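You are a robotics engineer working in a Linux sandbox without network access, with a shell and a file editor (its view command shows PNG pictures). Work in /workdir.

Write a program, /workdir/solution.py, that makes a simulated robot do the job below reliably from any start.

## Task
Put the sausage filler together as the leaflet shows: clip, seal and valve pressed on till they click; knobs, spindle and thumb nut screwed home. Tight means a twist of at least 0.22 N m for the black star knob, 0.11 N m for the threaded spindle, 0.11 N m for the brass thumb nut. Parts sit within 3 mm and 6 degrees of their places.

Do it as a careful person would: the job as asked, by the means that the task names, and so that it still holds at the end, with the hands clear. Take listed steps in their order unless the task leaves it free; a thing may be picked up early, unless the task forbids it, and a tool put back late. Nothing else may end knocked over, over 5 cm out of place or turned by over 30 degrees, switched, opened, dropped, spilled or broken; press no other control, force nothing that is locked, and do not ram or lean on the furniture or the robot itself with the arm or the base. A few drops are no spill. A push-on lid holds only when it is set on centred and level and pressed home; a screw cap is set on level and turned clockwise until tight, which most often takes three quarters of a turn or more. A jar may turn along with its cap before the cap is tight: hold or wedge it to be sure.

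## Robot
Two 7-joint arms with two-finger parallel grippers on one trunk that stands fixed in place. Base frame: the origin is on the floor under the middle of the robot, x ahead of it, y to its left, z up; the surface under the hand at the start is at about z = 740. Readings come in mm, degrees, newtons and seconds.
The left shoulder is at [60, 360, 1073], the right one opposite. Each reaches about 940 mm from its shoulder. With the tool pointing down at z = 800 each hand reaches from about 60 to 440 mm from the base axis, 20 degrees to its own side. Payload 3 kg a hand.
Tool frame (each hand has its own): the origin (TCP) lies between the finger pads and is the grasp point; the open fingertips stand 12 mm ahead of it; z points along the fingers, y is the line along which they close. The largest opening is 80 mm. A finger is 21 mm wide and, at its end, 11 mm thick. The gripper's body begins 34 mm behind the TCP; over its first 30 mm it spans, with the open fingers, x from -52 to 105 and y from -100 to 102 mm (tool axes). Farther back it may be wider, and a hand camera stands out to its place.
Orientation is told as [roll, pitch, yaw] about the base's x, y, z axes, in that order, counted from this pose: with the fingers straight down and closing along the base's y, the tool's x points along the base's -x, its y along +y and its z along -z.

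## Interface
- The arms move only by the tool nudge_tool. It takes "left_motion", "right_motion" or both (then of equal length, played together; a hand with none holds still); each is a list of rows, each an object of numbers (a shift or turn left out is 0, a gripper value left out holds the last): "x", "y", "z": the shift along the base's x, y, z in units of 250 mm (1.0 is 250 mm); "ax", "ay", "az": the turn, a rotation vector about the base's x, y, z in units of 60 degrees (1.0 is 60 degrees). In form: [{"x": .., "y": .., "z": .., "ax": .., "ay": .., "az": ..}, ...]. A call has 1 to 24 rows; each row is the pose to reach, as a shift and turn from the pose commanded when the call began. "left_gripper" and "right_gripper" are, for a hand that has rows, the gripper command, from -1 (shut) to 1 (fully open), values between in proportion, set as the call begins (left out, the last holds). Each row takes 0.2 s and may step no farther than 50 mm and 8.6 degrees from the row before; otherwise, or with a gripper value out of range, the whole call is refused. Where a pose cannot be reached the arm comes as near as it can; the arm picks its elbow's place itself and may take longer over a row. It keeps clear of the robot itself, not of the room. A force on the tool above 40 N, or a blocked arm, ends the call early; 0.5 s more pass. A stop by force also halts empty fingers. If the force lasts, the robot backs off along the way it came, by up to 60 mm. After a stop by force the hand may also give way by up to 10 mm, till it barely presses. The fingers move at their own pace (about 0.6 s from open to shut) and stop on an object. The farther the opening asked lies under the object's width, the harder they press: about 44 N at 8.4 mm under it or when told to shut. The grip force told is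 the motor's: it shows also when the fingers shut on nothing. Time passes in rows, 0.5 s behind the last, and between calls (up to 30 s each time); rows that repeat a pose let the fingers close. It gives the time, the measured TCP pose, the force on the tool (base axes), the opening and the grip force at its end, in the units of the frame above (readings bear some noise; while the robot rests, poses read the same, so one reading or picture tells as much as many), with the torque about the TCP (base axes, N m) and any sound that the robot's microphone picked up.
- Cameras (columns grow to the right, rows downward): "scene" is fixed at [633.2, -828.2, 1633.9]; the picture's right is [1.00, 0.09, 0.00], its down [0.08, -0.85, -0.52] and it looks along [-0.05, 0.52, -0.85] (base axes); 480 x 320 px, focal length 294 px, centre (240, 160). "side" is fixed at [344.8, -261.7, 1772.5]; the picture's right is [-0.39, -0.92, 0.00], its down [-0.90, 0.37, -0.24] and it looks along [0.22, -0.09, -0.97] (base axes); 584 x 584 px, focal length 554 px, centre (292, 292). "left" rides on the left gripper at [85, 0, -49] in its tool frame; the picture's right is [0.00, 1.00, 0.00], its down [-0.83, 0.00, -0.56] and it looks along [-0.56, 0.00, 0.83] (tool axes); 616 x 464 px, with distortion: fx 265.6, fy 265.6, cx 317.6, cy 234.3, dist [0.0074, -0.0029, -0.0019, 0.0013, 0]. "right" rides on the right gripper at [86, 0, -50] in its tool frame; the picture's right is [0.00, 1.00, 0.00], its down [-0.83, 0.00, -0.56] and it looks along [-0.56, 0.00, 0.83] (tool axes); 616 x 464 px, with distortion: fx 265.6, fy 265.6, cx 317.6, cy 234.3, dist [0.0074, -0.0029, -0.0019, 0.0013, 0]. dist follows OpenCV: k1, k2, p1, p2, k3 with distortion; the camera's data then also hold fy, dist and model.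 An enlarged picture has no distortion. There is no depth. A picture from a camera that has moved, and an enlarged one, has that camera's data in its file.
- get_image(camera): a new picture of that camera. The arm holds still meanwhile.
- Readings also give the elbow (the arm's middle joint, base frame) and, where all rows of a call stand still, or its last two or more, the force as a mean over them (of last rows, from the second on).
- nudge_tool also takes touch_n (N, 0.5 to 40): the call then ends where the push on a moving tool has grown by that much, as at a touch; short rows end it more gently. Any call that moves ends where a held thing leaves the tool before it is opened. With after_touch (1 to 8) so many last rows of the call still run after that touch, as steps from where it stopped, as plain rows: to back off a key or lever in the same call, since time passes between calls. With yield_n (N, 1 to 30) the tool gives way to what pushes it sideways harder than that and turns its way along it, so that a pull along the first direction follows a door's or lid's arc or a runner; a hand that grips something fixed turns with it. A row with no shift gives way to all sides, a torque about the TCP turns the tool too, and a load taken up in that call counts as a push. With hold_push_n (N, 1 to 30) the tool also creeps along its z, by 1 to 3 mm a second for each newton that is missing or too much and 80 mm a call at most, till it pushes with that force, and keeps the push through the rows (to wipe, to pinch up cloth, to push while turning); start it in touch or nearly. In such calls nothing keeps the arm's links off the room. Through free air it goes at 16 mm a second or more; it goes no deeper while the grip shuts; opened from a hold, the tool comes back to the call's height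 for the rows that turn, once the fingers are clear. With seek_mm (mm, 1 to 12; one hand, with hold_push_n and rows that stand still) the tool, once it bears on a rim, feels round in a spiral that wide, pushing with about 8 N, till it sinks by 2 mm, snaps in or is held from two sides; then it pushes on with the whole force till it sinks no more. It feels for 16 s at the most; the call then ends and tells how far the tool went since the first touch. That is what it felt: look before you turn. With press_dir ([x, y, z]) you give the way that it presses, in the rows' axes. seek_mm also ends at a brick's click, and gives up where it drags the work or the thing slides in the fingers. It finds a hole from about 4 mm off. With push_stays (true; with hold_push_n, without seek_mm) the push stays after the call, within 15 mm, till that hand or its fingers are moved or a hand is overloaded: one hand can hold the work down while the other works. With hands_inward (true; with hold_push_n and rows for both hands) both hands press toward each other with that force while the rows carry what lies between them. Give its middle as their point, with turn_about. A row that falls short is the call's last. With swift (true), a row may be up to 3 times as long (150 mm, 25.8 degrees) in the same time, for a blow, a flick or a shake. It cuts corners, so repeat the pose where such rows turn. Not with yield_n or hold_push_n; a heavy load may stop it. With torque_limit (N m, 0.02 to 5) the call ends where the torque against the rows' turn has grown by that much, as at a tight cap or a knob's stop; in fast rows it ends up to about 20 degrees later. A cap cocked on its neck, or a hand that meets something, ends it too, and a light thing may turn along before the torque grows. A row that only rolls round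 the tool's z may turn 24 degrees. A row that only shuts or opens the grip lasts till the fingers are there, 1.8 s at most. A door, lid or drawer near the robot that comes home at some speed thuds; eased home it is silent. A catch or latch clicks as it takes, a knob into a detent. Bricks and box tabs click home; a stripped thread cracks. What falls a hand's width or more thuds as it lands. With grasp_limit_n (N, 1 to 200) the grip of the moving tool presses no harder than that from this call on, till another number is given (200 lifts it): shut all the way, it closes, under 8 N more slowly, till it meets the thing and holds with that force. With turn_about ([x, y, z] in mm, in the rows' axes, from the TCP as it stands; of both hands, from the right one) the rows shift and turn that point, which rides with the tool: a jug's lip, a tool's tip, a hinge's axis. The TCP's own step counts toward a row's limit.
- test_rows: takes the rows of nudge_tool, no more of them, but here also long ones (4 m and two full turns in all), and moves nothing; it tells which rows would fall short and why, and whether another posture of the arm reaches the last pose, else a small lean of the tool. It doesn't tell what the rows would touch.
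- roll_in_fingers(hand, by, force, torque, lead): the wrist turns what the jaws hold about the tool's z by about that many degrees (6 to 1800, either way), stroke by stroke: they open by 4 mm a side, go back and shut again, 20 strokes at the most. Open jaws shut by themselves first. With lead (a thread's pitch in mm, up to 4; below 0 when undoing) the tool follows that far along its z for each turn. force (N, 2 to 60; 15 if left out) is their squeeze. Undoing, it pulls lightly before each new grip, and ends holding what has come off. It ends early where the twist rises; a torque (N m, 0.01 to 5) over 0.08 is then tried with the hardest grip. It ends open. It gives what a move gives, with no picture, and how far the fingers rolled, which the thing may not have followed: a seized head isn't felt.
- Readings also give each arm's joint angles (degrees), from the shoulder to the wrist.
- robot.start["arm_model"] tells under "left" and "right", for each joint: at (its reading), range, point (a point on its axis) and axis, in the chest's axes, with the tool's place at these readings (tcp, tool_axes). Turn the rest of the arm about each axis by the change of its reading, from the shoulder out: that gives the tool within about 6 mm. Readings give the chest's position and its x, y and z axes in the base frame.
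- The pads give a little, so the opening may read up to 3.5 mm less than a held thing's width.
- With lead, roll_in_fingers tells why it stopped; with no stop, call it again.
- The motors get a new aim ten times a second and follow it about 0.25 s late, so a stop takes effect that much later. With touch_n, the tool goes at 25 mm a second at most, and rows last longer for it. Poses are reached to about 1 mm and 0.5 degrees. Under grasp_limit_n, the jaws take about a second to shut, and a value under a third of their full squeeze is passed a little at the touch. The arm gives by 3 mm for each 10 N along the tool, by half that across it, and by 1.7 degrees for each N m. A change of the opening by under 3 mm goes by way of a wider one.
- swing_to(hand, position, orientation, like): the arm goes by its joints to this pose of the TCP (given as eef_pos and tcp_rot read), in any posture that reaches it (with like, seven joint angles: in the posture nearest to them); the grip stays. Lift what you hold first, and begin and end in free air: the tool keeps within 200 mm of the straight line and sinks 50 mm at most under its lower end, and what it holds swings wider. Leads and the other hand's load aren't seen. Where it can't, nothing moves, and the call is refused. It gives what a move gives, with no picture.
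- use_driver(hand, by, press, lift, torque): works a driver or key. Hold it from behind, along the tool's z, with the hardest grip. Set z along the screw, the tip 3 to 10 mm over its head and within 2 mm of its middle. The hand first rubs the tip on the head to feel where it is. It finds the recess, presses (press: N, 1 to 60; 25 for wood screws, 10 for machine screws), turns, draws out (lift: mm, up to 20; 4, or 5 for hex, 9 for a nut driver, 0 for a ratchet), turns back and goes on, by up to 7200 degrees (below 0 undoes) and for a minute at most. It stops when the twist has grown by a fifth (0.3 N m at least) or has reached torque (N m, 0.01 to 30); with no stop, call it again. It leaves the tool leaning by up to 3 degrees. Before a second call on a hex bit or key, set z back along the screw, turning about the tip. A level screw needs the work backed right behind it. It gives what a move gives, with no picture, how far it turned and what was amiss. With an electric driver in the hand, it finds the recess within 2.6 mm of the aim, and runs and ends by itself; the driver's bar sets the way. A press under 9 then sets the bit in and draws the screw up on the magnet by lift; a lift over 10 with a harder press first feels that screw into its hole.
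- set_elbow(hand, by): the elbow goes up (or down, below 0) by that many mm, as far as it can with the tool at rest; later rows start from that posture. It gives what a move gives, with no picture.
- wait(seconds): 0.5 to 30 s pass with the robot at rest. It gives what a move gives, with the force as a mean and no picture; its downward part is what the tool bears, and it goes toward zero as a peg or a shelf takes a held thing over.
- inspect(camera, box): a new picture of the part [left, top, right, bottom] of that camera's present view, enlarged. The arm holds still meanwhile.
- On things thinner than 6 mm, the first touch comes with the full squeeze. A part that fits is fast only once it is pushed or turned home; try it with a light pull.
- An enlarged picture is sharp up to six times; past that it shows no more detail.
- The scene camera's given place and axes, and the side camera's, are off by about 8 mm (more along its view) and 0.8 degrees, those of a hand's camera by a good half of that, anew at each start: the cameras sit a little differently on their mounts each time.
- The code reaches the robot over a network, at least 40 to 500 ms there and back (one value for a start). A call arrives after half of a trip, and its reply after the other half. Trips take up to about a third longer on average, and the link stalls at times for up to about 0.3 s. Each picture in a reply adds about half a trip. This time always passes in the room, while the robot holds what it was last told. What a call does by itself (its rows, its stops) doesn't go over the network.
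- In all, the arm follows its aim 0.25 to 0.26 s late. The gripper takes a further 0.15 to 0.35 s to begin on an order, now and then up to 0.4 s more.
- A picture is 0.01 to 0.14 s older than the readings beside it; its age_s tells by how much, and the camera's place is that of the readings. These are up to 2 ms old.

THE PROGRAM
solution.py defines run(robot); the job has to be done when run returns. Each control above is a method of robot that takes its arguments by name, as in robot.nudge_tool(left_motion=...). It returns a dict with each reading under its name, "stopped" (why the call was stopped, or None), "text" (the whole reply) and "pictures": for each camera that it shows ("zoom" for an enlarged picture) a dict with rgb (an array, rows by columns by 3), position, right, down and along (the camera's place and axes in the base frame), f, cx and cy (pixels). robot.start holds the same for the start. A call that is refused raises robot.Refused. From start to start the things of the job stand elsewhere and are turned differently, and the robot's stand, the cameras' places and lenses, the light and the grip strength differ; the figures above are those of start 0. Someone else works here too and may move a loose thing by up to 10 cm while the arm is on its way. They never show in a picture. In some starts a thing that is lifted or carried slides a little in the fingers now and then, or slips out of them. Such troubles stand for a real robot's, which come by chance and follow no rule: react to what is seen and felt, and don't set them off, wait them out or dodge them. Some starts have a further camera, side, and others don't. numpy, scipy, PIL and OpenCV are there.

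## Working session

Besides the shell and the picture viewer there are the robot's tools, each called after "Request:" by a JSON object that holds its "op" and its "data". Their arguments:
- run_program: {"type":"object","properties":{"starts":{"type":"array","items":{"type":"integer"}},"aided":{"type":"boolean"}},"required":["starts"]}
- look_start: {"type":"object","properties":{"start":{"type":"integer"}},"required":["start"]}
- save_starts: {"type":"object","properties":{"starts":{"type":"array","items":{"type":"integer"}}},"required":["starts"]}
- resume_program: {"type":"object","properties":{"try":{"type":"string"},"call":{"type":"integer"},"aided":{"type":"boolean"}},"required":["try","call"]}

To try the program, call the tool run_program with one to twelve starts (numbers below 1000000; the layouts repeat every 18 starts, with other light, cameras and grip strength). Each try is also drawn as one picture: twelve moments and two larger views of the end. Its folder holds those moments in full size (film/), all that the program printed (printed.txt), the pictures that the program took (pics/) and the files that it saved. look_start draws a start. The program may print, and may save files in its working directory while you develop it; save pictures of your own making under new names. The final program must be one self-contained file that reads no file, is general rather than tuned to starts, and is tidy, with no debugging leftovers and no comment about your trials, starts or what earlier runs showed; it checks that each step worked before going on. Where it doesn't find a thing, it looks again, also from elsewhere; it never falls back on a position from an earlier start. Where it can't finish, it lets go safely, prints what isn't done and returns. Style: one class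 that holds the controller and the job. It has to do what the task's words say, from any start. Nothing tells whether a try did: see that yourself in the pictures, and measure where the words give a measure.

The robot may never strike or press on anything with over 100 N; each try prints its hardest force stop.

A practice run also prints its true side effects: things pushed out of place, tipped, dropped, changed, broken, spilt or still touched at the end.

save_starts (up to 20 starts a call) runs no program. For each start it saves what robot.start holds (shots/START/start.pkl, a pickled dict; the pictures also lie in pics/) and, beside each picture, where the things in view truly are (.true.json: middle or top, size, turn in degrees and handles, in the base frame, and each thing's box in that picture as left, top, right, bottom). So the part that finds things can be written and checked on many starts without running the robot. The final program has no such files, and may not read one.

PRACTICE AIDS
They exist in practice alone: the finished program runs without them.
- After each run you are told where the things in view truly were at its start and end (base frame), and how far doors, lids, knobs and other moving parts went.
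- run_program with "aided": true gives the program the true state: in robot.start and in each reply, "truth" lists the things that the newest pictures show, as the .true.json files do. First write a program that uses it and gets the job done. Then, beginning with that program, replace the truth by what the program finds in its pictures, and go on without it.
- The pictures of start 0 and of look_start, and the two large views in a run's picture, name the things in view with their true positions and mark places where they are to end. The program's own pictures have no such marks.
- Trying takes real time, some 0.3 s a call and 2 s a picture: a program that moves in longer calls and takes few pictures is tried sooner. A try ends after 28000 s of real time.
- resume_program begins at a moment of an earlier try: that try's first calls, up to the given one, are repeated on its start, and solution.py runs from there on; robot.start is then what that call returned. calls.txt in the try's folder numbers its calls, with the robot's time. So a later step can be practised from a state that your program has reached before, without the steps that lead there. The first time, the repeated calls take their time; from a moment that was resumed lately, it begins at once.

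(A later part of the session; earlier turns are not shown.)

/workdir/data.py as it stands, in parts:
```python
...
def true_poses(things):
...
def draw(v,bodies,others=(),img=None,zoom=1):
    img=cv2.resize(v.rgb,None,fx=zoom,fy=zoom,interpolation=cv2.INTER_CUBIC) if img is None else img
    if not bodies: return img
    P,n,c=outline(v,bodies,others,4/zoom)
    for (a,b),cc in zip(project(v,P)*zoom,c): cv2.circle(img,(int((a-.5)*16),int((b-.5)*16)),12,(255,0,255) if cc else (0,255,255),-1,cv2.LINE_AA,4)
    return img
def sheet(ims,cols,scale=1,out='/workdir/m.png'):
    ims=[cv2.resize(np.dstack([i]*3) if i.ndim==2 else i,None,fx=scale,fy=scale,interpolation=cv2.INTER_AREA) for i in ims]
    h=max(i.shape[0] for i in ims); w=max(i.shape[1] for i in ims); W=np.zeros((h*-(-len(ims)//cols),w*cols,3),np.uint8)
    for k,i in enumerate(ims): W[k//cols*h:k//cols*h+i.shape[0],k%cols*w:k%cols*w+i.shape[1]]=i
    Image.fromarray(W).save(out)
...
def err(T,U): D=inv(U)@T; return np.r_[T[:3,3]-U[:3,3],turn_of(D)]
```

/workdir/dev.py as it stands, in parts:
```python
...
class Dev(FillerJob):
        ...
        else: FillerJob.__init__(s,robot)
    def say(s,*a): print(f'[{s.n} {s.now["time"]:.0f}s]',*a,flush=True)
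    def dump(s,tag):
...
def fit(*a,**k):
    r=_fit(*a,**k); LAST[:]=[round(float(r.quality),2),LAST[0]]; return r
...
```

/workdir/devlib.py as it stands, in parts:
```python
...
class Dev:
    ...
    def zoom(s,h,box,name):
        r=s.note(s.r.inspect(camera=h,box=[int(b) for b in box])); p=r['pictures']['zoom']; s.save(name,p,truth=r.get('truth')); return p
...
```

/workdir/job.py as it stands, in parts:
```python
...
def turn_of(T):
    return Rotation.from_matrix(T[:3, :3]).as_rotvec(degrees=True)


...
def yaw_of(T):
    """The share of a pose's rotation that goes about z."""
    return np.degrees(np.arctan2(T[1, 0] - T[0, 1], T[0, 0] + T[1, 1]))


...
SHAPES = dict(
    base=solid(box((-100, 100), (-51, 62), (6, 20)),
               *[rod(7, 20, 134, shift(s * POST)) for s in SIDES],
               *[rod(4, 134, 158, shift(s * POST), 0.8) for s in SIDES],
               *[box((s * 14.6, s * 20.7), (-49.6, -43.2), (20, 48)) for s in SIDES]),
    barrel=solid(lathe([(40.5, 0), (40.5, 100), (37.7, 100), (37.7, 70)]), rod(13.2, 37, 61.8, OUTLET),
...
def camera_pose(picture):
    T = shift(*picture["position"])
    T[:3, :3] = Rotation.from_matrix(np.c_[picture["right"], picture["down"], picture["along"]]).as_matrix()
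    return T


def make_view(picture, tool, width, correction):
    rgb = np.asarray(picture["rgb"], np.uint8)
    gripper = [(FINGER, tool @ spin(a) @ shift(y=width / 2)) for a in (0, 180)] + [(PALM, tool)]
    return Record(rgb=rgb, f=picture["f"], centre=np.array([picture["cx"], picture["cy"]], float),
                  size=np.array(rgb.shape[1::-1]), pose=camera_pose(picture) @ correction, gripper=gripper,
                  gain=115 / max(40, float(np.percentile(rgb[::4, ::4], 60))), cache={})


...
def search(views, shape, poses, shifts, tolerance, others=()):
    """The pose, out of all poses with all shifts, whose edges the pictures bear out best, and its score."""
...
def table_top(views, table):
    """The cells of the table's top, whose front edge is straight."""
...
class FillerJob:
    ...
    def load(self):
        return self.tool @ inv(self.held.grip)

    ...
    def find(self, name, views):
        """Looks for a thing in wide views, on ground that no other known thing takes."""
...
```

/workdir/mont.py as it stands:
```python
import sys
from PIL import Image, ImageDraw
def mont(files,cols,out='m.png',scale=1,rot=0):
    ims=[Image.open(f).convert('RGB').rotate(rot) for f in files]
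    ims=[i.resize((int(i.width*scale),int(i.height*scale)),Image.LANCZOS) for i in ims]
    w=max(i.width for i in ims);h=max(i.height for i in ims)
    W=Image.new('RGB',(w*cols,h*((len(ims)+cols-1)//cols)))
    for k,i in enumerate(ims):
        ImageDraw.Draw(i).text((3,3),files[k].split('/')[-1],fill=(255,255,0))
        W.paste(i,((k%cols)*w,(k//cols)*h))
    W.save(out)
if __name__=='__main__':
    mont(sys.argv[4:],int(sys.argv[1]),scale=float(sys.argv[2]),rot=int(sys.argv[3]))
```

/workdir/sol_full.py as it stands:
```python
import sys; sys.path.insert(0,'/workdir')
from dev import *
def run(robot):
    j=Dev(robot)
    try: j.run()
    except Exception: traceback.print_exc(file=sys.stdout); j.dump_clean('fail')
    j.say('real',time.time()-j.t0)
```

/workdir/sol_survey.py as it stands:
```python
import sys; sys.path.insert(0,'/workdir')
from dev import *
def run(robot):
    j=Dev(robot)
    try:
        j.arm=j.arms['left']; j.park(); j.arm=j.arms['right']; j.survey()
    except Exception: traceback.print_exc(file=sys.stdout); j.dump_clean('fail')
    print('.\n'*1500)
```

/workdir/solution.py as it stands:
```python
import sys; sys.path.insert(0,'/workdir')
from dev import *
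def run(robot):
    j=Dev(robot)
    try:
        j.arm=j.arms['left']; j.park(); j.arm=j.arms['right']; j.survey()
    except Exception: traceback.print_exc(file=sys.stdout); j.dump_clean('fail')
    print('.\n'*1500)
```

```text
truly, at the start (base frame, mm): green filler base middle [679.0, -178.0, 819.0], turned 2.0 degrees; filled steel barrel middle [729.0, 60.0, 790.0], turned -146.0 degrees; white nozzle middle [438.0, -213.0, 754.0], turned 95.0 degrees; white piston middle [520.0, 95.0, 760.0], turned -87.0 degrees; green bridge bar middle [617.0, -488.0, 747.0], turned 97.0 degrees; crank middle [497.0, -244.0, 762.0], turned 86.0 degrees; red nozzle clip middle [437.0, 60.0, 764.0], turned -19.0 degrees; orange seal ring middle [499.0, -76.0, 744.0], turned -67.0 degrees; blue air valve middle [691.0, -460.0, 781.0], turned -80.0 degrees; black star knob middle [473.0, -532.0, 753.0], turned 140.0 degrees; black star knob middle [756.0, -316.0, 753.0], turned -53.0 degrees; threaded spindle middle [742.0, -451.0, 803.0], turned -80.0 degrees; brass thumb nut middle [630.0, -359.0, 751.0], turned 52.0 degrees; spindle block middle [720.0, -455.0, 757.0], turned -80.0 degrees; black crown knob middle [598.0, 315.0, 753.0], turned -90.0 degrees; three-armed crown middle [503.0, 285.0, 749.0], turned -90.0 degrees
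truly, at the end (base frame, mm): green filler base middle [679.0, -178.0, 819.0], turned 2.0 degrees; filled steel barrel middle [729.0, 60.0, 790.0], turned -146.0 degrees; white nozzle middle [438.0, -213.0, 754.0], turned 95.0 degrees; white piston middle [520.0, 95.0, 760.0], turned -87.0 degrees; green bridge bar middle [617.0, -488.0, 747.0], turned 97.0 degrees; crank middle [497.0, -244.0, 762.0], turned 86.0 degrees; red nozzle clip middle [437.0, 60.0, 764.0], turned -19.0 degrees; orange seal ring middle [499.0, -76.0, 744.0], turned -67.0 degrees; blue air valve middle [691.0, -460.0, 781.0], turned -80.0 degrees; black star knob middle [473.0, -532.0, 753.0], turned 140.0 degrees; black star knob middle [756.0, -316.0, 753.0], turned -53.0 degrees; threaded spindle middle [742.0, -451.0, 803.0], turned -80.0 degrees; brass thumb nut middle [630.0, -359.0, 751.0], turned 52.0 degrees; spindle block middle [720.0, -455.0, 757.0], turned -80.0 degrees; blue dripping dish middle [90.0, -673.0, 754.0], turned -180.0 degrees; carrot round middle [495.0, 725.0, 761.0], turned -53.0 degrees

.
.
.
.
.
.
.
.
.
.
.
.
.
.
.
.
.
.
.
.
.
.
.
.
.
.
.
.
.
.
.
.
.
.
.
.
.
.
.
.
.
.
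.
.
.
.
.
.
.
.
.
.
.
.
.
.
.
.
.
.
.
.
.
.
.
.
.
.
.
.
.
.
.
.
.
.
.
.
.
.
.
.
.
.
.
.
.
.
.
.
.
.
.
.
.
.
.
.
.
.
.
.
.
.
.
.
.
.
.
.
.
.
.
.
.
.
.
.
.
.
.
.
.
.
.
.
.
.
.
.
.
.
.
.
.
.
.
.
.
.
.
.
.
.
.
.
.
.
.
.
.
.
.
.
.
.
.
.
.
.
.
.
.
.
.
.
.
.
.
.
.
.
.
.
.
.
.
.
.
.
.
.
.
.
.
.
.
.
.
.
.
.
.
.
.
.
.
.
.
.
.
.
.
.
.
.
.
.
.
.
.
.
.
.
.
.
.
.
.
.
.
.
.
.
.
.
.
.
.
.
.
.
.
.
.
.
.
.
.
.
.
.
.
.
.
.
.
.
.
.
.
.
.
.
.
.
.
.
.
.
.
.
.
.
.
.
.
.
.
.
.
.
.
.
.
.
.
.
.
.
.
.
.
.
.
.
.
.
.
.
.
.
.
.
.
.
.
.
.
.
.
.
.
.
.
.
.
.
.
.
.
.
.
.
.
.
.
.
.
.
.
.
.
.
.
.
.
.
.
.
.
.
.
.
.
.
.
.
.
.
.
.
.
.
.
.
.
.
.
.
.
.
.
.
.
.
.
.
.
.
.
.
.
.
.
.
.
.
.
.
.
.
.
.
.
.
.
.
.
.
.
.
.
.
.
.
.
.
.
.
.
.
.
.
.
.
.
.
.
.
.
.
.
.
.
.
.
.
.
.
.
.
.
.
.
.
.
.
.
.
.
.
.
.
.
.
.
.
.
.
.
.
.
.
.
.
.
.
.
.
.
.
.
.
.
.
.
.
.
.
.
.
.
.
.
.
.
.
.
.
.
.
.
.
.
.
.
.
.
.
.
.
.
.
.
.
.
.
.
.
.
.
.
.
.
.
.
.
.
.
.
.
.
.
.
.
.
.
.
.
.
.
.
.
.
.
.
.
.
.
.
.
.
.
.
.
.
.
.
.
.
.
.
.
.
.
.
.
.
.
.
.
.
.
.
.
.
.
.
.
.
.
.
.
.
.
.
.
.
.
.
.
.
.
.
.
.
.
.
.
.
.
.
.
.
.
.
.
.
.
.
.
.
.
.
.
.
.
.
.
.
.
.
.
.
.
.
.
.
.
.
.
.
.
.
.
.
.
.
.
.
.
.
.
.
.
.
.
.
.
.
.
.
.
.
.
.
.
.
.
.
.
.
.
.
.
.
.
.
.
.
.
.
.
.
.
.
.
.
.
.
.
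.
.
.
.
.
.
.
.
.
.
.
.
.
.
.
.
.
.
.
.
.
.
.
.
.
.
.
.
.
.
.
.
.
.
.
.
.
.
.
.
.
.
.
.
.
.
.
.
.
.
.
.
.
.
.
.
.
.
.
.
.
.
.
.
.
.
.
.
.
.
.
.
.
.
.
.
.
.
.
.
.
.
.
.
.
.
.
.
.
.
.
.
.
.
.
.
.
.
.
.
.
.
.
.
.
.
.
.
.
.
.
.
.
.
.
.
.
.
.
.
.
.
.
.
.
.
.
.
.
.
.
.
.
.
.
.
.
.
.
.
.
.
.
.
.
.
.
.
.
.
.
.
.
.
.
.
.
.
.
.
.
.
.
.
.
.
.
.
.
.
.
.
.
.
.
.
.
.
.
.
.
.
.
.
.
.
.
.
.
.
.
.
.
.
.
.
.
.
.
.
.
.
.
.
.
.
.
.
.
.
.
.
.
.
.
.
.
.
.
.
.
.
.
.
.
.
.
.
.
.
.
.
.
.
.
.
.
.
.
.
.
.
.
.
.
.
.
.
.
.
.
.
.
.
.
.
.
.
.
.
.
.
.
.
.
.
.
.
.
.
.
.
.
.
.
.
.
.
.
.
.
.
.
.
.
.
.
.
.
.
.
.
.
.
.
.
.
.
.
.
.
.
.
.
.
.
.
.
.
.
.
.
.
.
.
.
.
.
.
.
.
.
.
.
.
.
.
.
.
.
.
.
.
.
.
.
.
.
.
.
.
.
.
.
.
.
.
.
.
.
.
.
.
.
.
.
.
.
.
.
.
.
.
.
.
.
.
.
.
.
.
.
.
.
.
.
.
.
.
.
.
.
.
.
.
.
.
.
.
.
.
.
.
.
.
.
.
.
.
.
.
.
.
.
.
.
.
.
.
.
.
.
.
.
.
.
.
.
.
.
.
.
.
.
.
.
.
.
.
.
.
.
.
.
.
.
.
.
.
.
.
.
.
.
.
.
.
.
.
.
.
.
.
.
.
.
.
.
.
.
.
.
.
.
.
.
.
.
.
.
.
.
.
.
.
.
.
.
.
.
.
.
.
.
.
.
.
.
.
.
.
.
.
.
.
.
.
.
.
.
.
.
.
.
.
.
.
.
.
.
.
.
.
.
.
.
.
.
.
.
.
.
.
.
.
.
.
.
.
.
.
.
.
.
.
.
.
.
.
.
.
.
.
.
.
.
.
.
.
.
.
.
.
.
.
.
.
.
.
.
.
.
.
.
.
.
.
.
.
.
.
.
.
.
.
.
.
.
.
.
.
.
.
.
.
.
.
.
.
.
.
.
.
.
.
.
.
.
.
.
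.
.
.
.
.
.
.

start 17: the program ran to its end; ended at 103 s after 40 calls; force stops 0; side effects: none; picture: runs/028_start17/film.png
truly, at the start (base frame, mm): green filler base middle [732.0, -251.0, 819.0], turned -115.0 degrees; filled steel barrel middle [716.0, 66.0, 790.0], turned -65.0 degrees; white nozzle middle [457.0, -73.0, 754.0], turned 103.0 degrees; white piston middle [578.0, 132.0, 760.0], turned 122.0 degrees; green bridge bar middle [594.0, -288.0, 747.0], turned -91.0 degrees; crank middle [479.0, -241.0, 762.0], turned -153.0 degrees; red nozzle clip middle [443.0, -359.0, 764.0], turned -163.0 degrees; orange seal ring middle [574.0, -35.0, 744.0], turned 127.0 degrees; blue air valve middle [594.0, -467.0, 781.0], turned -86.0 degrees; black star knob middle [645.0, -611.0, 753.0], turned 29.0 degrees; black star knob middle [519.0, -442.0, 753.0], turned -112.0 degrees; threaded spindle middle [645.0, -463.0, 803.0], turned -86.0 degrees; brass thumb nut middle [678.0, -93.0, 751.0], turned 53.0 degrees; spindle block middle [624.0, -465.0, 757.0], turned -86.0 degrees; three-armed crown middle [503.0, 285.0, 749.0], turned -90.0 degrees; steel skewer middle [478.0, 405.0, 823.0], turned -90.0 degrees
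truly, at the end (base frame, mm): green filler base middle [732.0, -251.0, 819.0], turned -115.0 degrees; filled steel barrel middle [716.0, 66.0, 790.0], turned -65.0 degrees; white nozzle middle [457.0, -73.0, 754.0], turned 103.0 degrees; white piston middle [578.0, 132.0, 760.0], turned 122.0 degrees; green bridge bar middle [594.0, -288.0, 747.0], turned -91.0 degrees; crank middle [479.0, -241.0, 762.0], turned -153.0 degrees; red nozzle clip middle [443.0, -359.0, 764.0], turned -163.0 degrees; orange seal ring middle [574.0, -35.0, 744.0], turned 127.0 degrees; blue air valve middle [594.0, -467.0, 781.0], turned -86.0 degrees; black star knob middle [645.0, -611.0, 753.0], turned 29.0 degrees; black star knob middle [519.0, -442.0, 753.0], turned -112.0 degrees; threaded spindle middle [645.0, -463.0, 803.0], turned -86.0 degrees; brass thumb nut middle [678.0, -93.0, 751.0], turned 53.0 degrees; spindle block middle [624.0, -465.0, 757.0], turned -86.0 degrees; carrot round middle [495.0, 725.0, 761.0], turned -53.0 degrees; steel skewer middle [478.0, 495.0, 823.0], turned -90.0 degrees

.
.
.
.
.
.
.
.
.
.
.
.
.
.
.
.
.
.
.
.
.
.
.
.
.
.
.
.
.
.
.
.
.
.
.
.
.
.
.
.
.
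.
.
.
.
.
.
.
.
.
.
.
.
.
.
.
.
.
.
.
.
.
.
.
.
.
.
.
.
.
.
.
.
.
.
.
.
.
.
.
.
.
.
.
.
.
.
.
.
.
.
.
.
.
.
.
.
.
.
.
.
.
.
.
.
.
.
.
.
.
.
.
.
.
.
.
.
.
.
.
.
.
.
.
.
.
.
.
.
.
.
.
.
.
.
.
.
.
.
.
.
.
.
.
.
.
.
.
.
.
.
.
.
.
.
.
.
.
.
.
.
.
.
.
.
.
.
.
.
.
.
.
.
.
.
.
.
.
.
.
.
.
.
.
.
.
.
.
.
.
.
.
.
.
.
.
.
.
.
.
.
.
.
.
.
.
.
.
.
.
.
.
.
.
.
.
.
.
.
.
.
.
.
.
.
.
.
.
.
.
.
.
.
.
.
.
.
.
.
.
.
.
.
.
.
.
.
.
.
.
.
.
.
.
.
.
.
.
.
.
.
.
.
.
.
.
.
.
.
.
.
.
.
.
.
.
.
.
.
.
.
.
.
.
.
.
.
.
.
.
.
.
.
.
.
.
.
.
.
.
.
.
.
.
.
.
.
.
.
.
.
.
.
.
.
.
.
.
.
.
.
.
.
.
.
.
.
.
.
.
.
.
.
.
.
.
.
.
.
.
.
.
.
.
.
.
.
.
.
.
.
.
.
.
.
.
.
.
.
.
.
.
.
.
.
.
.
.
.
.
.
.
.
.
.
.
.
.
.
.
.
.
.
.
.
.
.
.
.
.
.
.
.
.
.
.
.
.
.
.
.
.
.
.
.
.
.
.
.
.
.
.
.
.
.
.
.
.
.
.
.
.
.
.
.
.
.
.
.
.
.
.
.
.
.
.
.
.
.
.
.
.
.
.
.
.
.
.
.
.
.
.
.
.
.
.
.
.
.
.
.
.
.
.
.
.
.
.
.
.
.
.
.
.
.
.
.
.
.
.
.
.
.
.
.
.
.
.
.
.
.
.
.
.
.
.
.
.
.
.
.
.
.
.
.
.
.
.
.
.
.
.
.
.
.
.
.
.
.
.
.
.
.
.
.
.
.
.
.
.
.
.
.
.
.
.
.
.
.
.
.
.
.
.
.
.
.
.
.
.
.
.
.
.
.
.
.
.
.
.
.
.
.
.
.
.
.
.
.
.
.
.
.
.
.
.
.
.
.
.
.
.
.
.
.
.
.
.
.
.
.
.
.
.
.
.
.
.
.
.
.
.
.
.
.
.
.
.
.
.
.
.
.
.
.
.
.
.
.
.
.
.
.
.
.
.
.
.
.
.
.
.
.
.
.
.
.
.
.
.
.
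.
.
.
.
.
.
.
.
.
.
.
.
.
.
.
.
.
.
.
.
.
.
.
.
.
.
.
.
.
.
.
.
.
.
.
.
.
.
.
.
.
.
.
.
.
.
.
.
.
.
.
.
.
.
.
.
.
.
.
.
.
.
.
.
.
.
.
.
.
.
.
.
.
.
.
.
.
.
.
.
.
.
.
.
.
.
.
.
.
.
.
.
.
.
.
.
.
.
.
.
.
.
.
.
.
.
.
.
.
.
.
.
.
.
.
.
.
.
.
.
.
.
.
.
.
.
.
.
.
.
.
.
.
.
.
.
.
.
.
.
.
.
.
.
.
.
.
.
.
.
.
.
.
.
.
.
.
.
.
.
.
.
.
.
.
.
.
.
.
.
.
.
.
.
.
.
.
.
.
.
.
.
.
.
.
.
.
.
.
.
.
.
.
.
.
.
.
.
.
.
.
.
.
.
.
.
.
.
.
.
.
.
.
.
.
.
.
.
.
.
.
.
.
.
.
.
.
.
.
.
.
.
.
.
.
.
.
.
.
.
.
.
.
.
.
.
.
.
.
.
.
.
.
.
.
.
.
.
.
.
.
.
.
.
.
.
.
.
.
.
.
.
.
.
.
.
.
.
.
.
.
.
.
.
.
.
.
.
.
.
.
.
.
.
.
.
.
.
.
.
.
.
.
.
.
.
.
.
.
.
.
.
.
.
.
.
.
.
.
.
.
.
.
.
.
.
.
.
.
.
.
.
.
.
.
.
.
.
.
.
.
.
.
.
.
.
.
.
.
.
.
.
.
.
.
.
.
.
.
.
.
.
.
.
.
.
.
.
.
.
.
.
.
.
.
.
.
.
.
.
.
.
.
.
.
.
.
.
.
.
.
.
.
.
.
.
.
.
.
.
.
.
.
.
.
.
.
.
.
.
.
.
.
.
.
.
.
.
.
.
.
.
.
.
.
.
.
.
.
.
.
.
.
.
.
.
.
.
.
.
.
.
.
.
.
.
.
.
.
.
.
.
.
.
.
.
.
.
.
.
.
.
.
.
.
.
.
.
.
.
.
.
.
.
.
.
.
.
.
.
.
.
.
.
.
.
.
.
.
.
.
.
.
.
.
.
.
.
.
.
.
.
.
.
.
.
.
.
.
.
.
.
.
.
.
.
.
.
.
.
.
.
.
.
.
.
.
.
.
.
.
.
.
.
.
.
.
.
.
.
.
.
.
.
.
.
.
.
.
.
.
.
.
.
.
.
.
.
.
.
.
.
.
.
.
.
.
.
.
.
.
.
.
.
.
.
.
.
.
.
.
.
.
.
.
.
.
.
.
.
.
.
.
.
.
.
.
.
.
.
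.
.
.
.
.
.
.
.
```

```bash
cd /workdir; cp sol_full.py solution.py; sed -i "/print('.\\\\n'/d" sol_survey.py; cat sol_survey.py | tail -3
python - <<'E'
import re
s=open('dev.py').read()
s=s.replace("""    def say(s,*a): print(f'[{s.n} {s.now["time"]:.0f}s]',*a,flush=True)""","""    def say(s,*a): print(f'[{s.n} {s.now["time"]:.0f}s]',*a,flush=True,file=open('log.txt','a'))""")
open('dev.py','w').write(s)
E
cat > last.sh <<'E'
# prints the log of the newest run of a start
d=$(ls -d runs/*_start$1 | tail -1); echo $d; cat $d/log.txt $d/printed.txt | cut -c1-${2:-220}
E
for n in 1 3 7 9 10 11 13 15 17; do cp runs/028_start$n/state_*survey.pkl lay$n.pkl; echo "== $n"; grep -v '^\.$' runs/028_start$n/printed.txt | python -c "
import sys,re
out=[]
for l in sys.stdin:
    m=re.search(r'\]\s+(\w+(?: \d)?) \[.*err \[(.*)\] yaw (\S+)',l)
    if 'calibrated' in l: out.append(l.strip()[9:80])
    elif m:
        e=[float(v) for v in m[2].split()]
        if max(abs(e[0]),abs(e[1]))>3 or abs(float(m[3]))>4: out.append(f'{m[1]} {e} {m[3]}')
    elif 'TOUCH' not in l and l.strip(): out.append(l.strip()[:100])
print(' | '.join(out))"; done
```

```text
    try:
        j.arm=j.arms['left']; j.park(); j.arm=j.arms['right']; j.survey()
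    except Exception: traceback.print_exc(file=sys.stdout); j.dump_clean('fail')
== 1
Traceback (most recent call last): | File "solution.py", line 6, in run | j.arm=j.arms['left']; j.park(); j.arm=j.arms['right']; j.survey() | ~~~~~~~~^^ | File "/workdir/dev.py", line 65, in survey | FillerJob.survey(s) | ~~~~~~~~~~~~~~~~^^^ | File "/workdir/job.py", line 1018, in survey | self.calibrate() | ~~~~~~~~~~~~~~^^ | File "/workdir/dev.py", line 63, in calibrate | .calibrate(s); s.say('calibrated',s.arm.correction[:3,3],turn_of(s.arm. | ~~~~~~~~~~~~~~~~~~~^^^ | File "/workdir/job.py", line 993, in calibrate | raise RuntimeError("the views of the base do not agree") | RuntimeError: the views of the base do not agree
== 3
Traceback (most recent call last): | File "solution.py", line 6, in run | j.arm=j.arms['left']; j.park(); j.arm=j.arms['right']; j.survey() | ~~~~~~~~^^ | File "/workdir/dev.py", line 65, in survey | FillerJob.survey(s) | ~~~~~~~~~~~~~~~~^^^ | File "/workdir/job.py", line 1018, in survey | self.calibrate() | ~~~~~~~~~~~~~~^^ | File "/workdir/dev.py", line 63, in calibrate | .calibrate(s); s.say('calibrated',s.arm.correction[:3,3],turn_of(s.arm. | ~~~~~~~~~~~~~~~~~~~^^^ | File "/workdir/job.py", line 993, in calibrate | raise RuntimeError("the views of the base do not agree") | RuntimeError: the views of the base do not agree
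== 7
calibrated [-2.  -0.3 -2.9] [0.2 0.7 0.2] table 741.5 0.83 err [-0.5  0 | [38 94s] knob? [ 571.4 -328.3] True [0.72, 1.0] | [42 100s] knob? [ 399.1 -506.8] True [0.65, 0.98]
== 9
calibrated [-0.6  0.2  3. ] [0.3 0.2 0. ] table 740.1 0.84 err [ 0.  -0 | [36 85s] knob? [ 671.8 -531.1] True [0.71, 1.0] | [40 91s] knob? [ 501.3 -340.1] True [0.6, 1.0]
== 10
calibrated [-0.9  0.2 -5.3] [ 0.  -0.1  0.2] table 740.7 0.86 err [ 0.4 | [34 92s] knob? [ 409.9 -186.9] True [0.74, 0.98] | [38 100s] knob? [ 344.8 -583.6] True [0.6, 1.0]
== 11
Traceback (most recent call last): | File "solution.py", line 6, in run | j.arm=j.arms['left']; j.park(); j.arm=j.arms['right']; j.survey() | ~~~~~~~~^^ | File "/workdir/dev.py", line 65, in survey | FillerJob.survey(s) | ~~~~~~~~~~~~~~~~^^^ | File "/workdir/job.py", line 1018, in survey | self.calibrate() | ~~~~~~~~~~~~~~^^ | File "/workdir/dev.py", line 63, in calibrate | .calibrate(s); s.say('calibrated',s.arm.correction[:3,3],turn_of(s.arm. | ~~~~~~~~~~~~~~~~~~~^^^ | File "/workdir/job.py", line 993, in calibrate | raise RuntimeError("the views of the base do not agree") | RuntimeError: the views of the base do not agree
== 13
Traceback (most recent call last): | File "solution.py", line 6, in run | j.arm=j.arms['left']; j.park(); j.arm=j.arms['right']; j.survey() | ~~~~~~~~^^ | File "/workdir/dev.py", line 65, in survey | FillerJob.survey(s) | ~~~~~~~~~~~~~~~~^^^ | File "/workdir/job.py", line 1018, in survey | self.calibrate() | ~~~~~~~~~~~~~~^^ | File "/workdir/dev.py", line 63, in calibrate | .calibrate(s); s.say('calibrated',s.arm.correction[:3,3],turn_of(s.arm. | ~~~~~~~~~~~~~~~~~~~^^^ | File "/workdir/job.py", line 993, in calibrate | raise RuntimeError("the views of the base do not agree") | RuntimeError: the views of the base do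 not agree
== 15
calibrated [-3.6 -0.4 -2.7] [-0.  -0.2  0.8] table 740.7 0.84 err [ 0.4 | [35 92s] knob? [ 757.2 -319.1] True [0.8, 0.96] | [39 100s] knob? [ 469.8 -532.4] True [0.53, 0.97] | crank [-3.1, 0.4, 1.2] -2.0
== 17
calibrated [1.1 0.7 0.5] [ 0.4 -0.1 -0. ] table 739.8 0.88 err [ 0.1  1 | [36 96s] knob? [ 518.2 -442.6] True [0.61, 0.97] | [40 102s] knob? [ 645.4 -611.4] True [0.84, 0.98]
cp: cannot stat 'runs/028_start1/state_*survey.pkl': No such file or directory
cp: cannot stat 'runs/028_start3/state_*survey.pkl': No such file or directory
cp: cannot stat 'runs/028_start11/state_*survey.pkl': No such file or directory
cp: cannot stat 'runs/028_start13/state_*survey.pkl': No such file or directory
```

```bash
cd /workdir; cat > t6.py <<'E'
from dev import *
import glob
for n in (1,3,11,13):
    d=pickle.load(open(glob.glob(f'runs/028_start{n}/state*fail.pkl')[0],'rb'))
    t=[t for t in d['alltruth'].values() if 'base' in t['name']][0]
    print(n,d['at']['base'][:3,3],yaw_of(d['at']['base']),t['centre'],t['yaw'],d['table'],d['arm'].correction[:3,3],turn_of(d['arm'].correction))
E
python t6.py; ls runs/028_start1/pics | head -30; cat runs/028_start1/pics/$(ls runs/028_start1/pics | grep json | tail -1) | head -c 600; python mont.py 5 0.4 0 $(ls runs/028_start1/pics/*zoom*.png) $(ls runs/028_start11/pics/*zoom*.png)
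```

```text
1 [ 644.2 -181.   739.5] -87.93413976982237 [653.0, -188.0, 819.0] -90.0 739.2 [-4.5 -2.4  1. ] [-0.9  1.1 -1.9]
3 [663.2  43.2 740.9] -102.16113403281969 [671.0, 47.0, 819.0] -104.0 740.8 [-6.1 -2.5  7.4] [-0.5  2.  -2.2]
11 [ 604.9 -240.6  740.7] 1.953343429937962 [606.0, -230.0, 819.0] -2.0 740.5 [-6.2  1.7 -8.3] [ 0.6  1.3 -2.5]
13 [ 728.1 -127.3  740.3] -112.88591928677563 [727.0, -133.0, 819.0] -114.0 740.5 [ 0.2  1.6 -7.1] [ 0.3 -0.2 -0.8]
000_left.json
000_left.png
000_right.json
000_right.png
000_scene.json
000_scene.png
000_side.json
000_side.png
006_zoom.json
006_zoom.png
009_zoom.json
009_zoom.png
011_zoom.json
011_zoom.png
013_zoom.json
013_zoom.png
016_zoom.json
016_zoom.png
029_zoom.json
029_zoom.png
031_zoom.json
031_zoom.png
035_zoom.json
035_zoom.png
038_zoom.json
038_zoom.png
041_zoom.json
041_zoom.png
{"position": [795.6, -150.7, 1019.8], "right": [0.2068, -0.9783, -0.0022], "down": [-0.7007, -0.1497, 0.6976], "along": [-0.6828, -0.1428, -0.7165], "f": 535.1, "cx": 312.9, "cy": 321.1, "age_s": 0.031}
```

View /workdir/m.png

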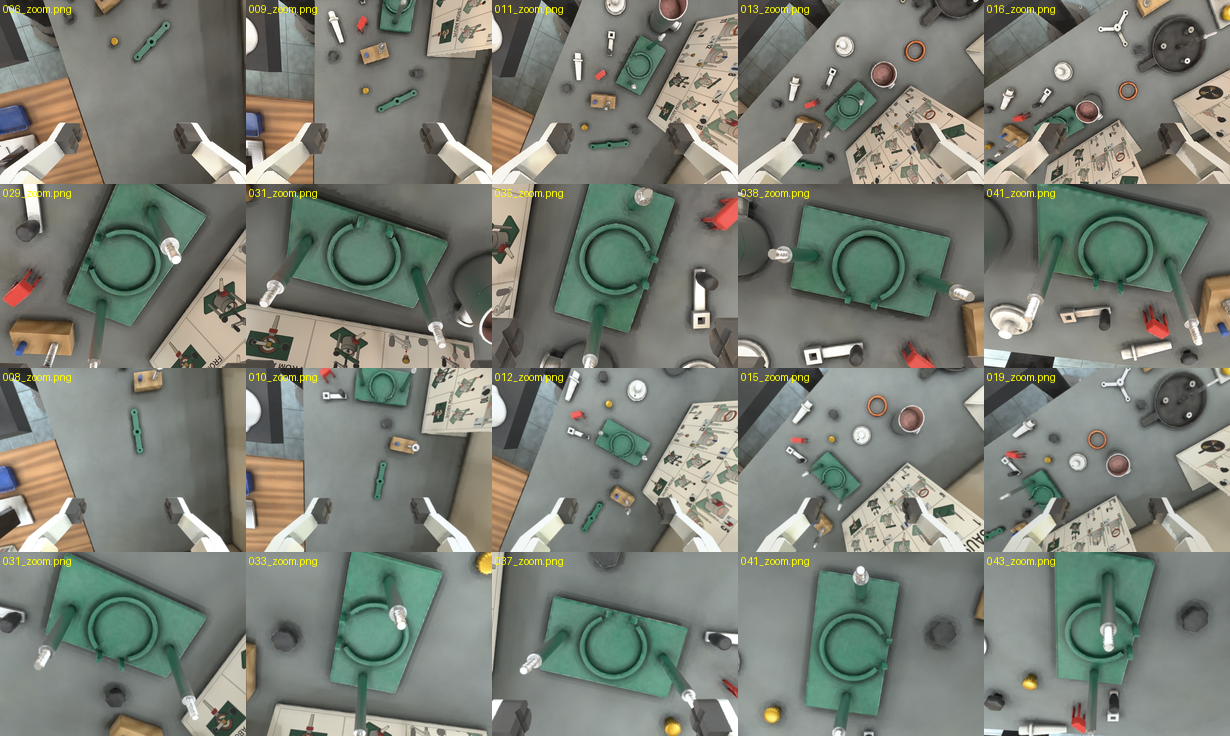

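```bash
cd /workdir; cat >> data.py <<'E'
def run_views(d,arm,corr=np.eye(4),width=80):
    import json
    out=[]
    for f in sorted(glob.glob(f'{d}/pics/*zoom.png')):
        p=json.load(open(f[:-3]+'json')); p['rgb']=np.array(Image.open(f).convert('RGB'))
        out.append(make_view(p,camera_pose(p)@inv(arm.mount),width,corr)); out[-1].file=f
    return out
E
cat > t6.py <<'E'
from dev import *
from data import *
import glob
ims=[]
for n in (1,3,11,13):
    d=pickle.load(open(glob.glob(f'runs/028_start{n}/state*fail.pkl')[0],'rb'))
    t=[t for t in d['alltruth'].values() if 'base' in t['name']][0]; print(t['size'] if 'size' in t else t)
    T=true_poses([t])['base']; V=run_views(f'runs/028_start{n}',d['arm'])
    j=Dev(None,'lay4.pkl'); j.table=740; j.at={}; j.holder={}; j.top=table_top(V[:5],740); j.find('base',V[:5]); print(' wide',err(j.at['base'],T))
    r=fit(V[5:],[(SHAPES['base'],T)],T,(3,3,.3,0,0,1),(6,4,3,2,1.5,1.5),(),(3,3,7,.6,.6,.6)); print(' from truth',r.quality,err(r.motion@T,T),r.camera[:3,3],turn_of(r.camera))
    ims+=[draw(v,[(SHAPES['base'],T)]) for v in V[5:8]]
sheet(ims,3,.66)
E
python t6.py
```

```text
[200.0, 113.0, 158.0]
 wide [-3.5  8.4  0.   0.   0.  -0.3]
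 from truth 0.3659135559921415 [-0.3 -0.2  0.  -0.  -0.  -0.4] [ 1.5 -0.9  1. ] [-0.2 -0.3  0.3]
[200.0, 113.0, 158.0]
 wide [-4.4 -6.   0.   0.  -0.  -0.6]
 from truth 0.36180904522613067 [-0.1  0.3 -0.1 -0.   0.   0.5] [-4.9 -2.8 -0.8] [-0.7  1.3 -0.7]
[200.0, 113.0, 158.0]
 wide [ 2.  -8.3  0.   0.   0.   2.3]
 from truth 0.48560767590618337 [ 0.1  0.5 -0.4  0.  -0.  -0.3] [ 1.4  2.9 -2.1] [ 0.6 -0.2  0.6]
[200.0, 113.0, 158.0]
 wide [ 9.8  2.5 -0.  -0.   0.   0. ]
 from truth 0.3205955334987593 [-0.1 -0.   0.   0.  -0.   0.7] [ 1.6 -2.6  0.9] [-0.6 -0.5 -0.6]
```

View /workdir/m.png

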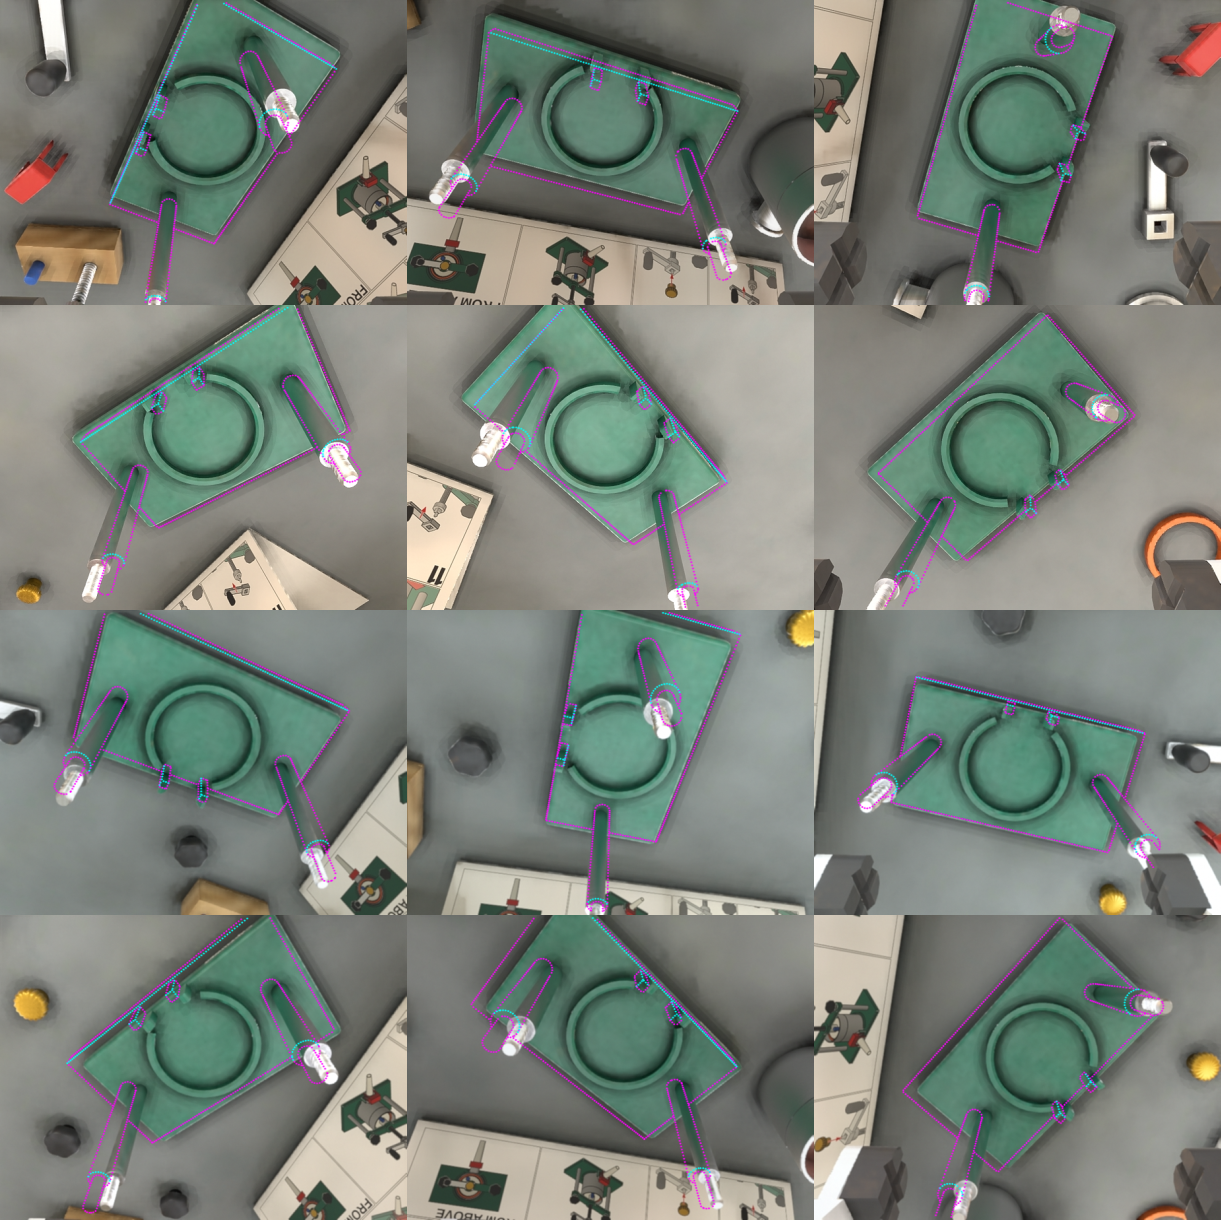

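```bash
cd /workdir; sed -n 19,34p runs/028_start1/calls.txt | cut -c1-200; cat > t7.py <<'E'
from dev import *
from data import *
import glob,json
for n in (1,3,13,7):
    d=pickle.load(open(glob.glob(f'runs/028_start{n}/state*.pkl')[0],'rb'))
    t=[t for t in d['alltruth'].values() if 'base' in t['name']][0]
    T=true_poses([t])['base']; V=run_views(f'runs/028_start{n}',d['arm'])
    for v in V[5:10]:
        r=fit([v],[(SHAPES['base'],T)],T,(0,0,0,0,0,0),(16,12,8,6,4,3,2,1.5,1.5),(),(20,20,20,5,5,5)); print(n,v.file[-12:],json.load(open(v.file[:-3]+'json'))['age_s'],round(r.quality,2),r.camera[:3,3],turn_of(r.camera))
E
python t7.py
```

```text
19 42.3 s nudge_tool
20 45.2 s nudge_tool
21 46.0 s nudge_tool
22 46.1 s inspect
23 48.9 s nudge_tool
24 48.9 s inspect
25 52.6 s nudge_tool
26 53.4 s nudge_tool
27 53.4 s inspect
28 54.3 s nudge_tool
29 57.2 s nudge_tool
30 57.2 s inspect
31 59.1 s nudge_tool
32 59.2 s inspect
1 029_zoom.png 0.032 0.59 [  5.6 -12.4   8.2] [-3.5 -1.2  0.2]
1 031_zoom.png 0.041 0.64 [-8.9 -9.6  6.6] [-3.3  1.4  0.2]
1 035_zoom.png 0.037 0.7 [ 3.  -8.9  8.5] [-2.8 -0.7  0. ]
1 038_zoom.png 0.038 0.42 [-3.9 -0.   6.5] [0.  0.9 0.1]
1 041_zoom.png 0.031 0.55 [ 8.3 -6.3  0.9] [-2.6 -1.5 -1. ]
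3 028_zoom.png 0.098 0.77 [ 2.6 -4.4  8.2] [-0.8  0.6 -0.4]
3 030_zoom.png 0.101 0.51 [-13.   -9.2   5.9] [-1.7  3.5 -0.4]
3 034_zoom.png 0.12 0.76 [-0.9 -4.2 10.1] [-1.   1.4 -0.6]
3 037_zoom.png 0.107 0.6 [-14.4  -7.9   9. ] [-1.4  3.7 -0.2]
3 040_zoom.png 0.12 0.38 [  1.5 -11.9  -2.2] [-3.   0.3 -1. ]
13 028_zoom.png 0.025 0.56 [ 0.1  7.  -4.3] [ 1.3 -1.5 -0.9]
13 030_zoom.png 0.031 0.57 [ 7.5  7.8 -5.2] [ 1.5 -2.6 -0.4]
13 034_zoom.png 0.033 0.62 [ 6.5  4.7 -8.6] [ 0.9 -2.7 -0.1]
13 037_zoom.png 0.04 0.7 [ 3.9  1.9 -8.4] [ 0.8 -2.3  0.2]
13 040_zoom.png 0.028 0.41 [ 8.4 -1.1 -0.2] [-0.1 -2.2 -1.1]
7 031_zoom.png 0.124 0.88 [-1.2 -1.6 -1.9] [-0.   0.6  0.6]
7 034_zoom.png 0.096 0.82 [ 0.6  0.2 -2.5] [0.3 0.2 0.8]
7 038_zoom.png 0.115 0.95 [-2.5 -0.7 -3.4] [0.2 0.7 0.5]
7 042_zoom.png 0.111 0.88 [-0.1 -1.7 -4. ] [0.2 0.5 0.5]
7 044_zoom.png 0.101 0.8 [-0.9  2.9 -3.2] [0.6 0.4 0.3]
```

```bash
cd /workdir; python - <<'E'
import json,glob
from PIL import Image
for n in (1,3,11,13,7,9,10,15,17):
    p=json.load(open(f'runs/028_start{n}/pics/000_right.json')); print(n,Image.open(f'runs/028_start{n}/pics/000_right.png').size,{k:v for k,v in p.items() if k not in('position','right','down','along')})
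    for f in sorted(glob.glob(f'runs/028_start{n}/pics/*zoom.json'))[4:8]:
        p=json.load(open(f)); print('      ',Image.open(f[:-4]+'png').size,p['f'],p['cx'],p['cy'],p['age_s'],end='')
    print()
E
sed -n 1,18p runs/028_start1/calls.txt | tr '\n' ';'; echo; sed -n 19,34p runs/028_start7/calls.txt | tr '\n' ';'; echo;  sed -n 19,34p runs/028_start3/calls.txt | tr '\n' ';'
```

```text
1 (616, 464) {'f': 265.6, 'cx': 317.6, 'cy': 234.3, 'fy': 265.6, 'dist': [0.0074, -0.0029, -0.0019, 0.0013, 0], 'model': 'radial', 'age_s': 0.047}
       (616, 462) 264.2 319.3 231.3 0.052       (616, 462) 539.2 312.9 291.5 0.032       (616, 462) 539.2 313.9 283.4 0.041       (616, 462) 538.0 308.9 178.2 0.037
3 (616, 464) {'f': 265.6, 'cx': 317.6, 'cy': 234.3, 'fy': 265.6, 'dist': [0.0074, -0.0029, -0.0019, 0.0013, 0], 'model': 'radial', 'age_s': 0.117}
       (616, 462) 264.2 319.3 231.3 0.093       (616, 462) 539.2 307.8 285.4 0.098       (616, 462) 541.8 309.8 292.7 0.101       (616, 462) 537.8 315.0 176.3 0.12
11 (616, 464) {'f': 265.6, 'cx': 317.6, 'cy': 234.3, 'fy': 265.6, 'dist': [0.0074, -0.0029, -0.0019, 0.0013, 0], 'model': 'radial', 'age_s': 0.032}
       (616, 462) 264.2 319.3 231.3 0.04       (616, 462) 544.0 307.8 290.0 0.045       (616, 462) 544.0 313.0 290.0 0.029       (616, 462) 540.2 308.9 177.1 0.045
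13 (616, 464) {'f': 265.6, 'cx': 317.6, 'cy': 234.3, 'fy': 265.6, 'dist': [0.0074, -0.0029, -0.0019, 0.0013, 0], 'model': 'radial', 'age_s': 0.044}
       (616, 462) 264.2 319.3 231.3 0.039       (616, 462) 540.8 302.7 290.7 0.025       (616, 462) 539.4 309.8 291.5 0.031       (616, 462) 542.8 308.9 179.8 0.033
7 (616, 464) {'f': 265.6, 'cx': 317.6, 'cy': 234.3, 'fy': 265.6, 'dist': [0.0074, -0.0029, -0.0019, 0.0013, 0], 'model': 'radial', 'age_s': 0.11}
       (616, 462) 264.2 319.3 231.3 0.097       (616, 462) 539.4 302.7 291.5 0.124       (616, 462) 541.6 311.9 290.7 0.096       (616, 462) 538.0 315.0 178.2 0.115
9 (616, 464) {'f': 265.6, 'cx': 317.6, 'cy': 234.3, 'fy': 265.6, 'dist': [0.0074, -0.0029, -0.0019, 0.0013, 0], 'model': 'radial', 'age_s': 0.024}
       (616, 462) 264.2 319.3 231.3 0.046       (616, 462) 544.0 310.9 292.0 0.015       (616, 462) 541.6 308.9 288.7 0.044       (616, 462) 537.8 313.0 174.3 0.025
10 (616, 464) {'f': 265.6, 'cx': 317.6, 'cy': 234.3, 'fy': 265.6, 'dist': [0.0074, -0.0029, -0.0019, 0.0013, 0], 'model': 'radial', 'age_s': 0.042}
       (616, 462) 264.2 319.3 231.3 0.036       (616, 462) 541.6 309.8 290.7 0.022       (616, 462) 544.0 308.9 287.9 0.032       (616, 462) 540.2 307.9 177.1 0.047
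15 (616, 464) {'f': 265.6, 'cx': 317.6, 'cy': 234.3, 'fy': 265.6, 'dist': [0.0074, -0.0029, -0.0019, 0.0013, 0], 'model': 'radial', 'age_s': 0.121}
       (616, 462) 264.2 319.3 231.3 0.119       (616, 462) 539.2 314.9 285.4 0.118       (616, 462) 541.6 307.8 290.7 0.11       (616, 462) 538.0 310.9 178.2 0.121
17 (616, 464) {'f': 265.6, 'cx': 317.6, 'cy': 234.3, 'fy': 265.6, 'dist': [0.0074, -0.0029, -0.0019, 0.0013, 0], 'model': 'radial', 'age_s': 0.037}
       (616, 462) 264.2 319.3 231.3 0.039       (616, 462) 534.7 310.9 290.9 0.025       (616, 462) 544.0 311.9 290.0 0.041       (616, 462) 545.0 315.0 174.5 0.048
1 2.0 s nudge_tool;2 7.0 s nudge_tool;3 7.8 s nudge_tool;4 11.5 s nudge_tool;5 11.6 s inspect;6 13.4 s nudge_tool;7 13.5 s inspect;8 15.6 s nudge_tool;9 15.6 s inspect;10 17.4 s nudge_tool;11 17.5 s inspect;12 19.6 s nudge_tool;13 19.7 s inspect;14 27.4 s nudge_tool;15 32.6 s nudge_tool;16 34.5 s nudge_tool;17 38.3 s nudge_tool;18 39.7 s nudge_tool;
19 44.6 s nudge_tool;20 46.2 s nudge_tool;21 48.9 s nudge_tool;22 52.1 s nudge_tool;23 52.4 s inspect;24 55.5 s nudge_tool;25 56.4 s nudge_tool;26 56.7 s inspect;27 60.6 s nudge_tool;28 61.5 s nudge_tool;29 61.8 s inspect;30 62.9 s nudge_tool;31 65.9 s nudge_tool;32 66.1 s inspect;33 68.0 s nudge_tool;34 68.3 s inspect;
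19 45.0 s nudge_tool;20 47.4 s nudge_tool;21 47.5 s inspect;22 50.3 s nudge_tool;23 50.4 s inspect;24 54.1 s nudge_tool;25 54.9 s nudge_tool;26 55.0 s inspect;27 55.9 s nudge_tool;28 58.8 s nudge_tool;29 58.9 s inspect;30 61.4 s nudge_tool;31 61.5 s inspect;
```

```bash
cd /workdir; cat > t7.py <<'E'
from dev import *
from data import *
import glob,json
for n in (1,3,11,13,7,9):
    d=pickle.load(open(glob.glob(f'runs/028_start{n}/state*.pkl')[0],'rb'))
    t=[t for t in d['alltruth'].values() if 'base' in t['name']][0]
    T=true_poses([t])['base']; V=run_views(f'runs/028_start{n}',d['arm'])[5:10]
    out=[]
    for e in (-.06,-.04,-.03,-.02,-.01,0,.01,.02,.03,.04,.06):
        W=[Record(**{**vars(v),'f':v.f*(1+e)}) for v in V]
        r=fit(W,[(SHAPES['base'],T)],T,(1,1,.3,0,0,.5),(12,8,6,4,3,2,1.5,1.5),(),(5,5,8,1.5,1.5,1)); out.append((round(r.quality,2),e,r.camera[:3,3],turn_of(r.camera)))
    print(n,[float(o[0]) for o in out],max(out,key=lambda o:o[0]))
E
python t7.py
```

```text
1 [0.27, 0.28, 0.32, 0.36, 0.37, 0.38, 0.47, 0.55, 0.55, 0.53, 0.56] (np.float64(0.56), 0.06, array([ 1.6, -1.5, -6. ]), array([-1.5, -0.5, -0.7]))
3 [0.38, 0.4, 0.4, 0.42, 0.47, 0.5, 0.51, 0.54, 0.56, 0.56, 0.51] (np.float64(0.56), 0.03, array([-5.8, -3.7, -0.4]), array([-0.8,  2.1, -0.1]))
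11 [0.76, 0.77, 0.78, 0.78, 0.68, 0.65, 0.57, 0.54, 0.54, 0.49, 0.41] (np.float64(0.78), -0.03, array([ 1.4, -1.4,  0.7]), array([0.5, 0.1, 0.3]))
13 [0.31, 0.43, 0.44, 0.39, 0.39, 0.4, 0.41, 0.42, 0.42, 0.43, 0.39] (np.float64(0.44), -0.03, array([12. ,  0.3,  1.1]), array([ 0.3, -3.5, -0.8]))
7 [0.75, 0.83, 0.85, 0.86, 0.85, 0.84, 0.82, 0.82, 0.82, 0.73, 0.61] (np.float64(0.86), -0.02, array([-1.7, -1.5,  3.1]), array([0. , 0.7, 0.1]))
9 [0.67, 0.83, 0.86, 0.88, 0.88, 0.87, 0.82, 0.81, 0.78, 0.76, 0.66] (np.float64(0.88), -0.02, array([-0.3, -0.5,  8.1]), array([ 0.2,  0.1, -0. ]))
```

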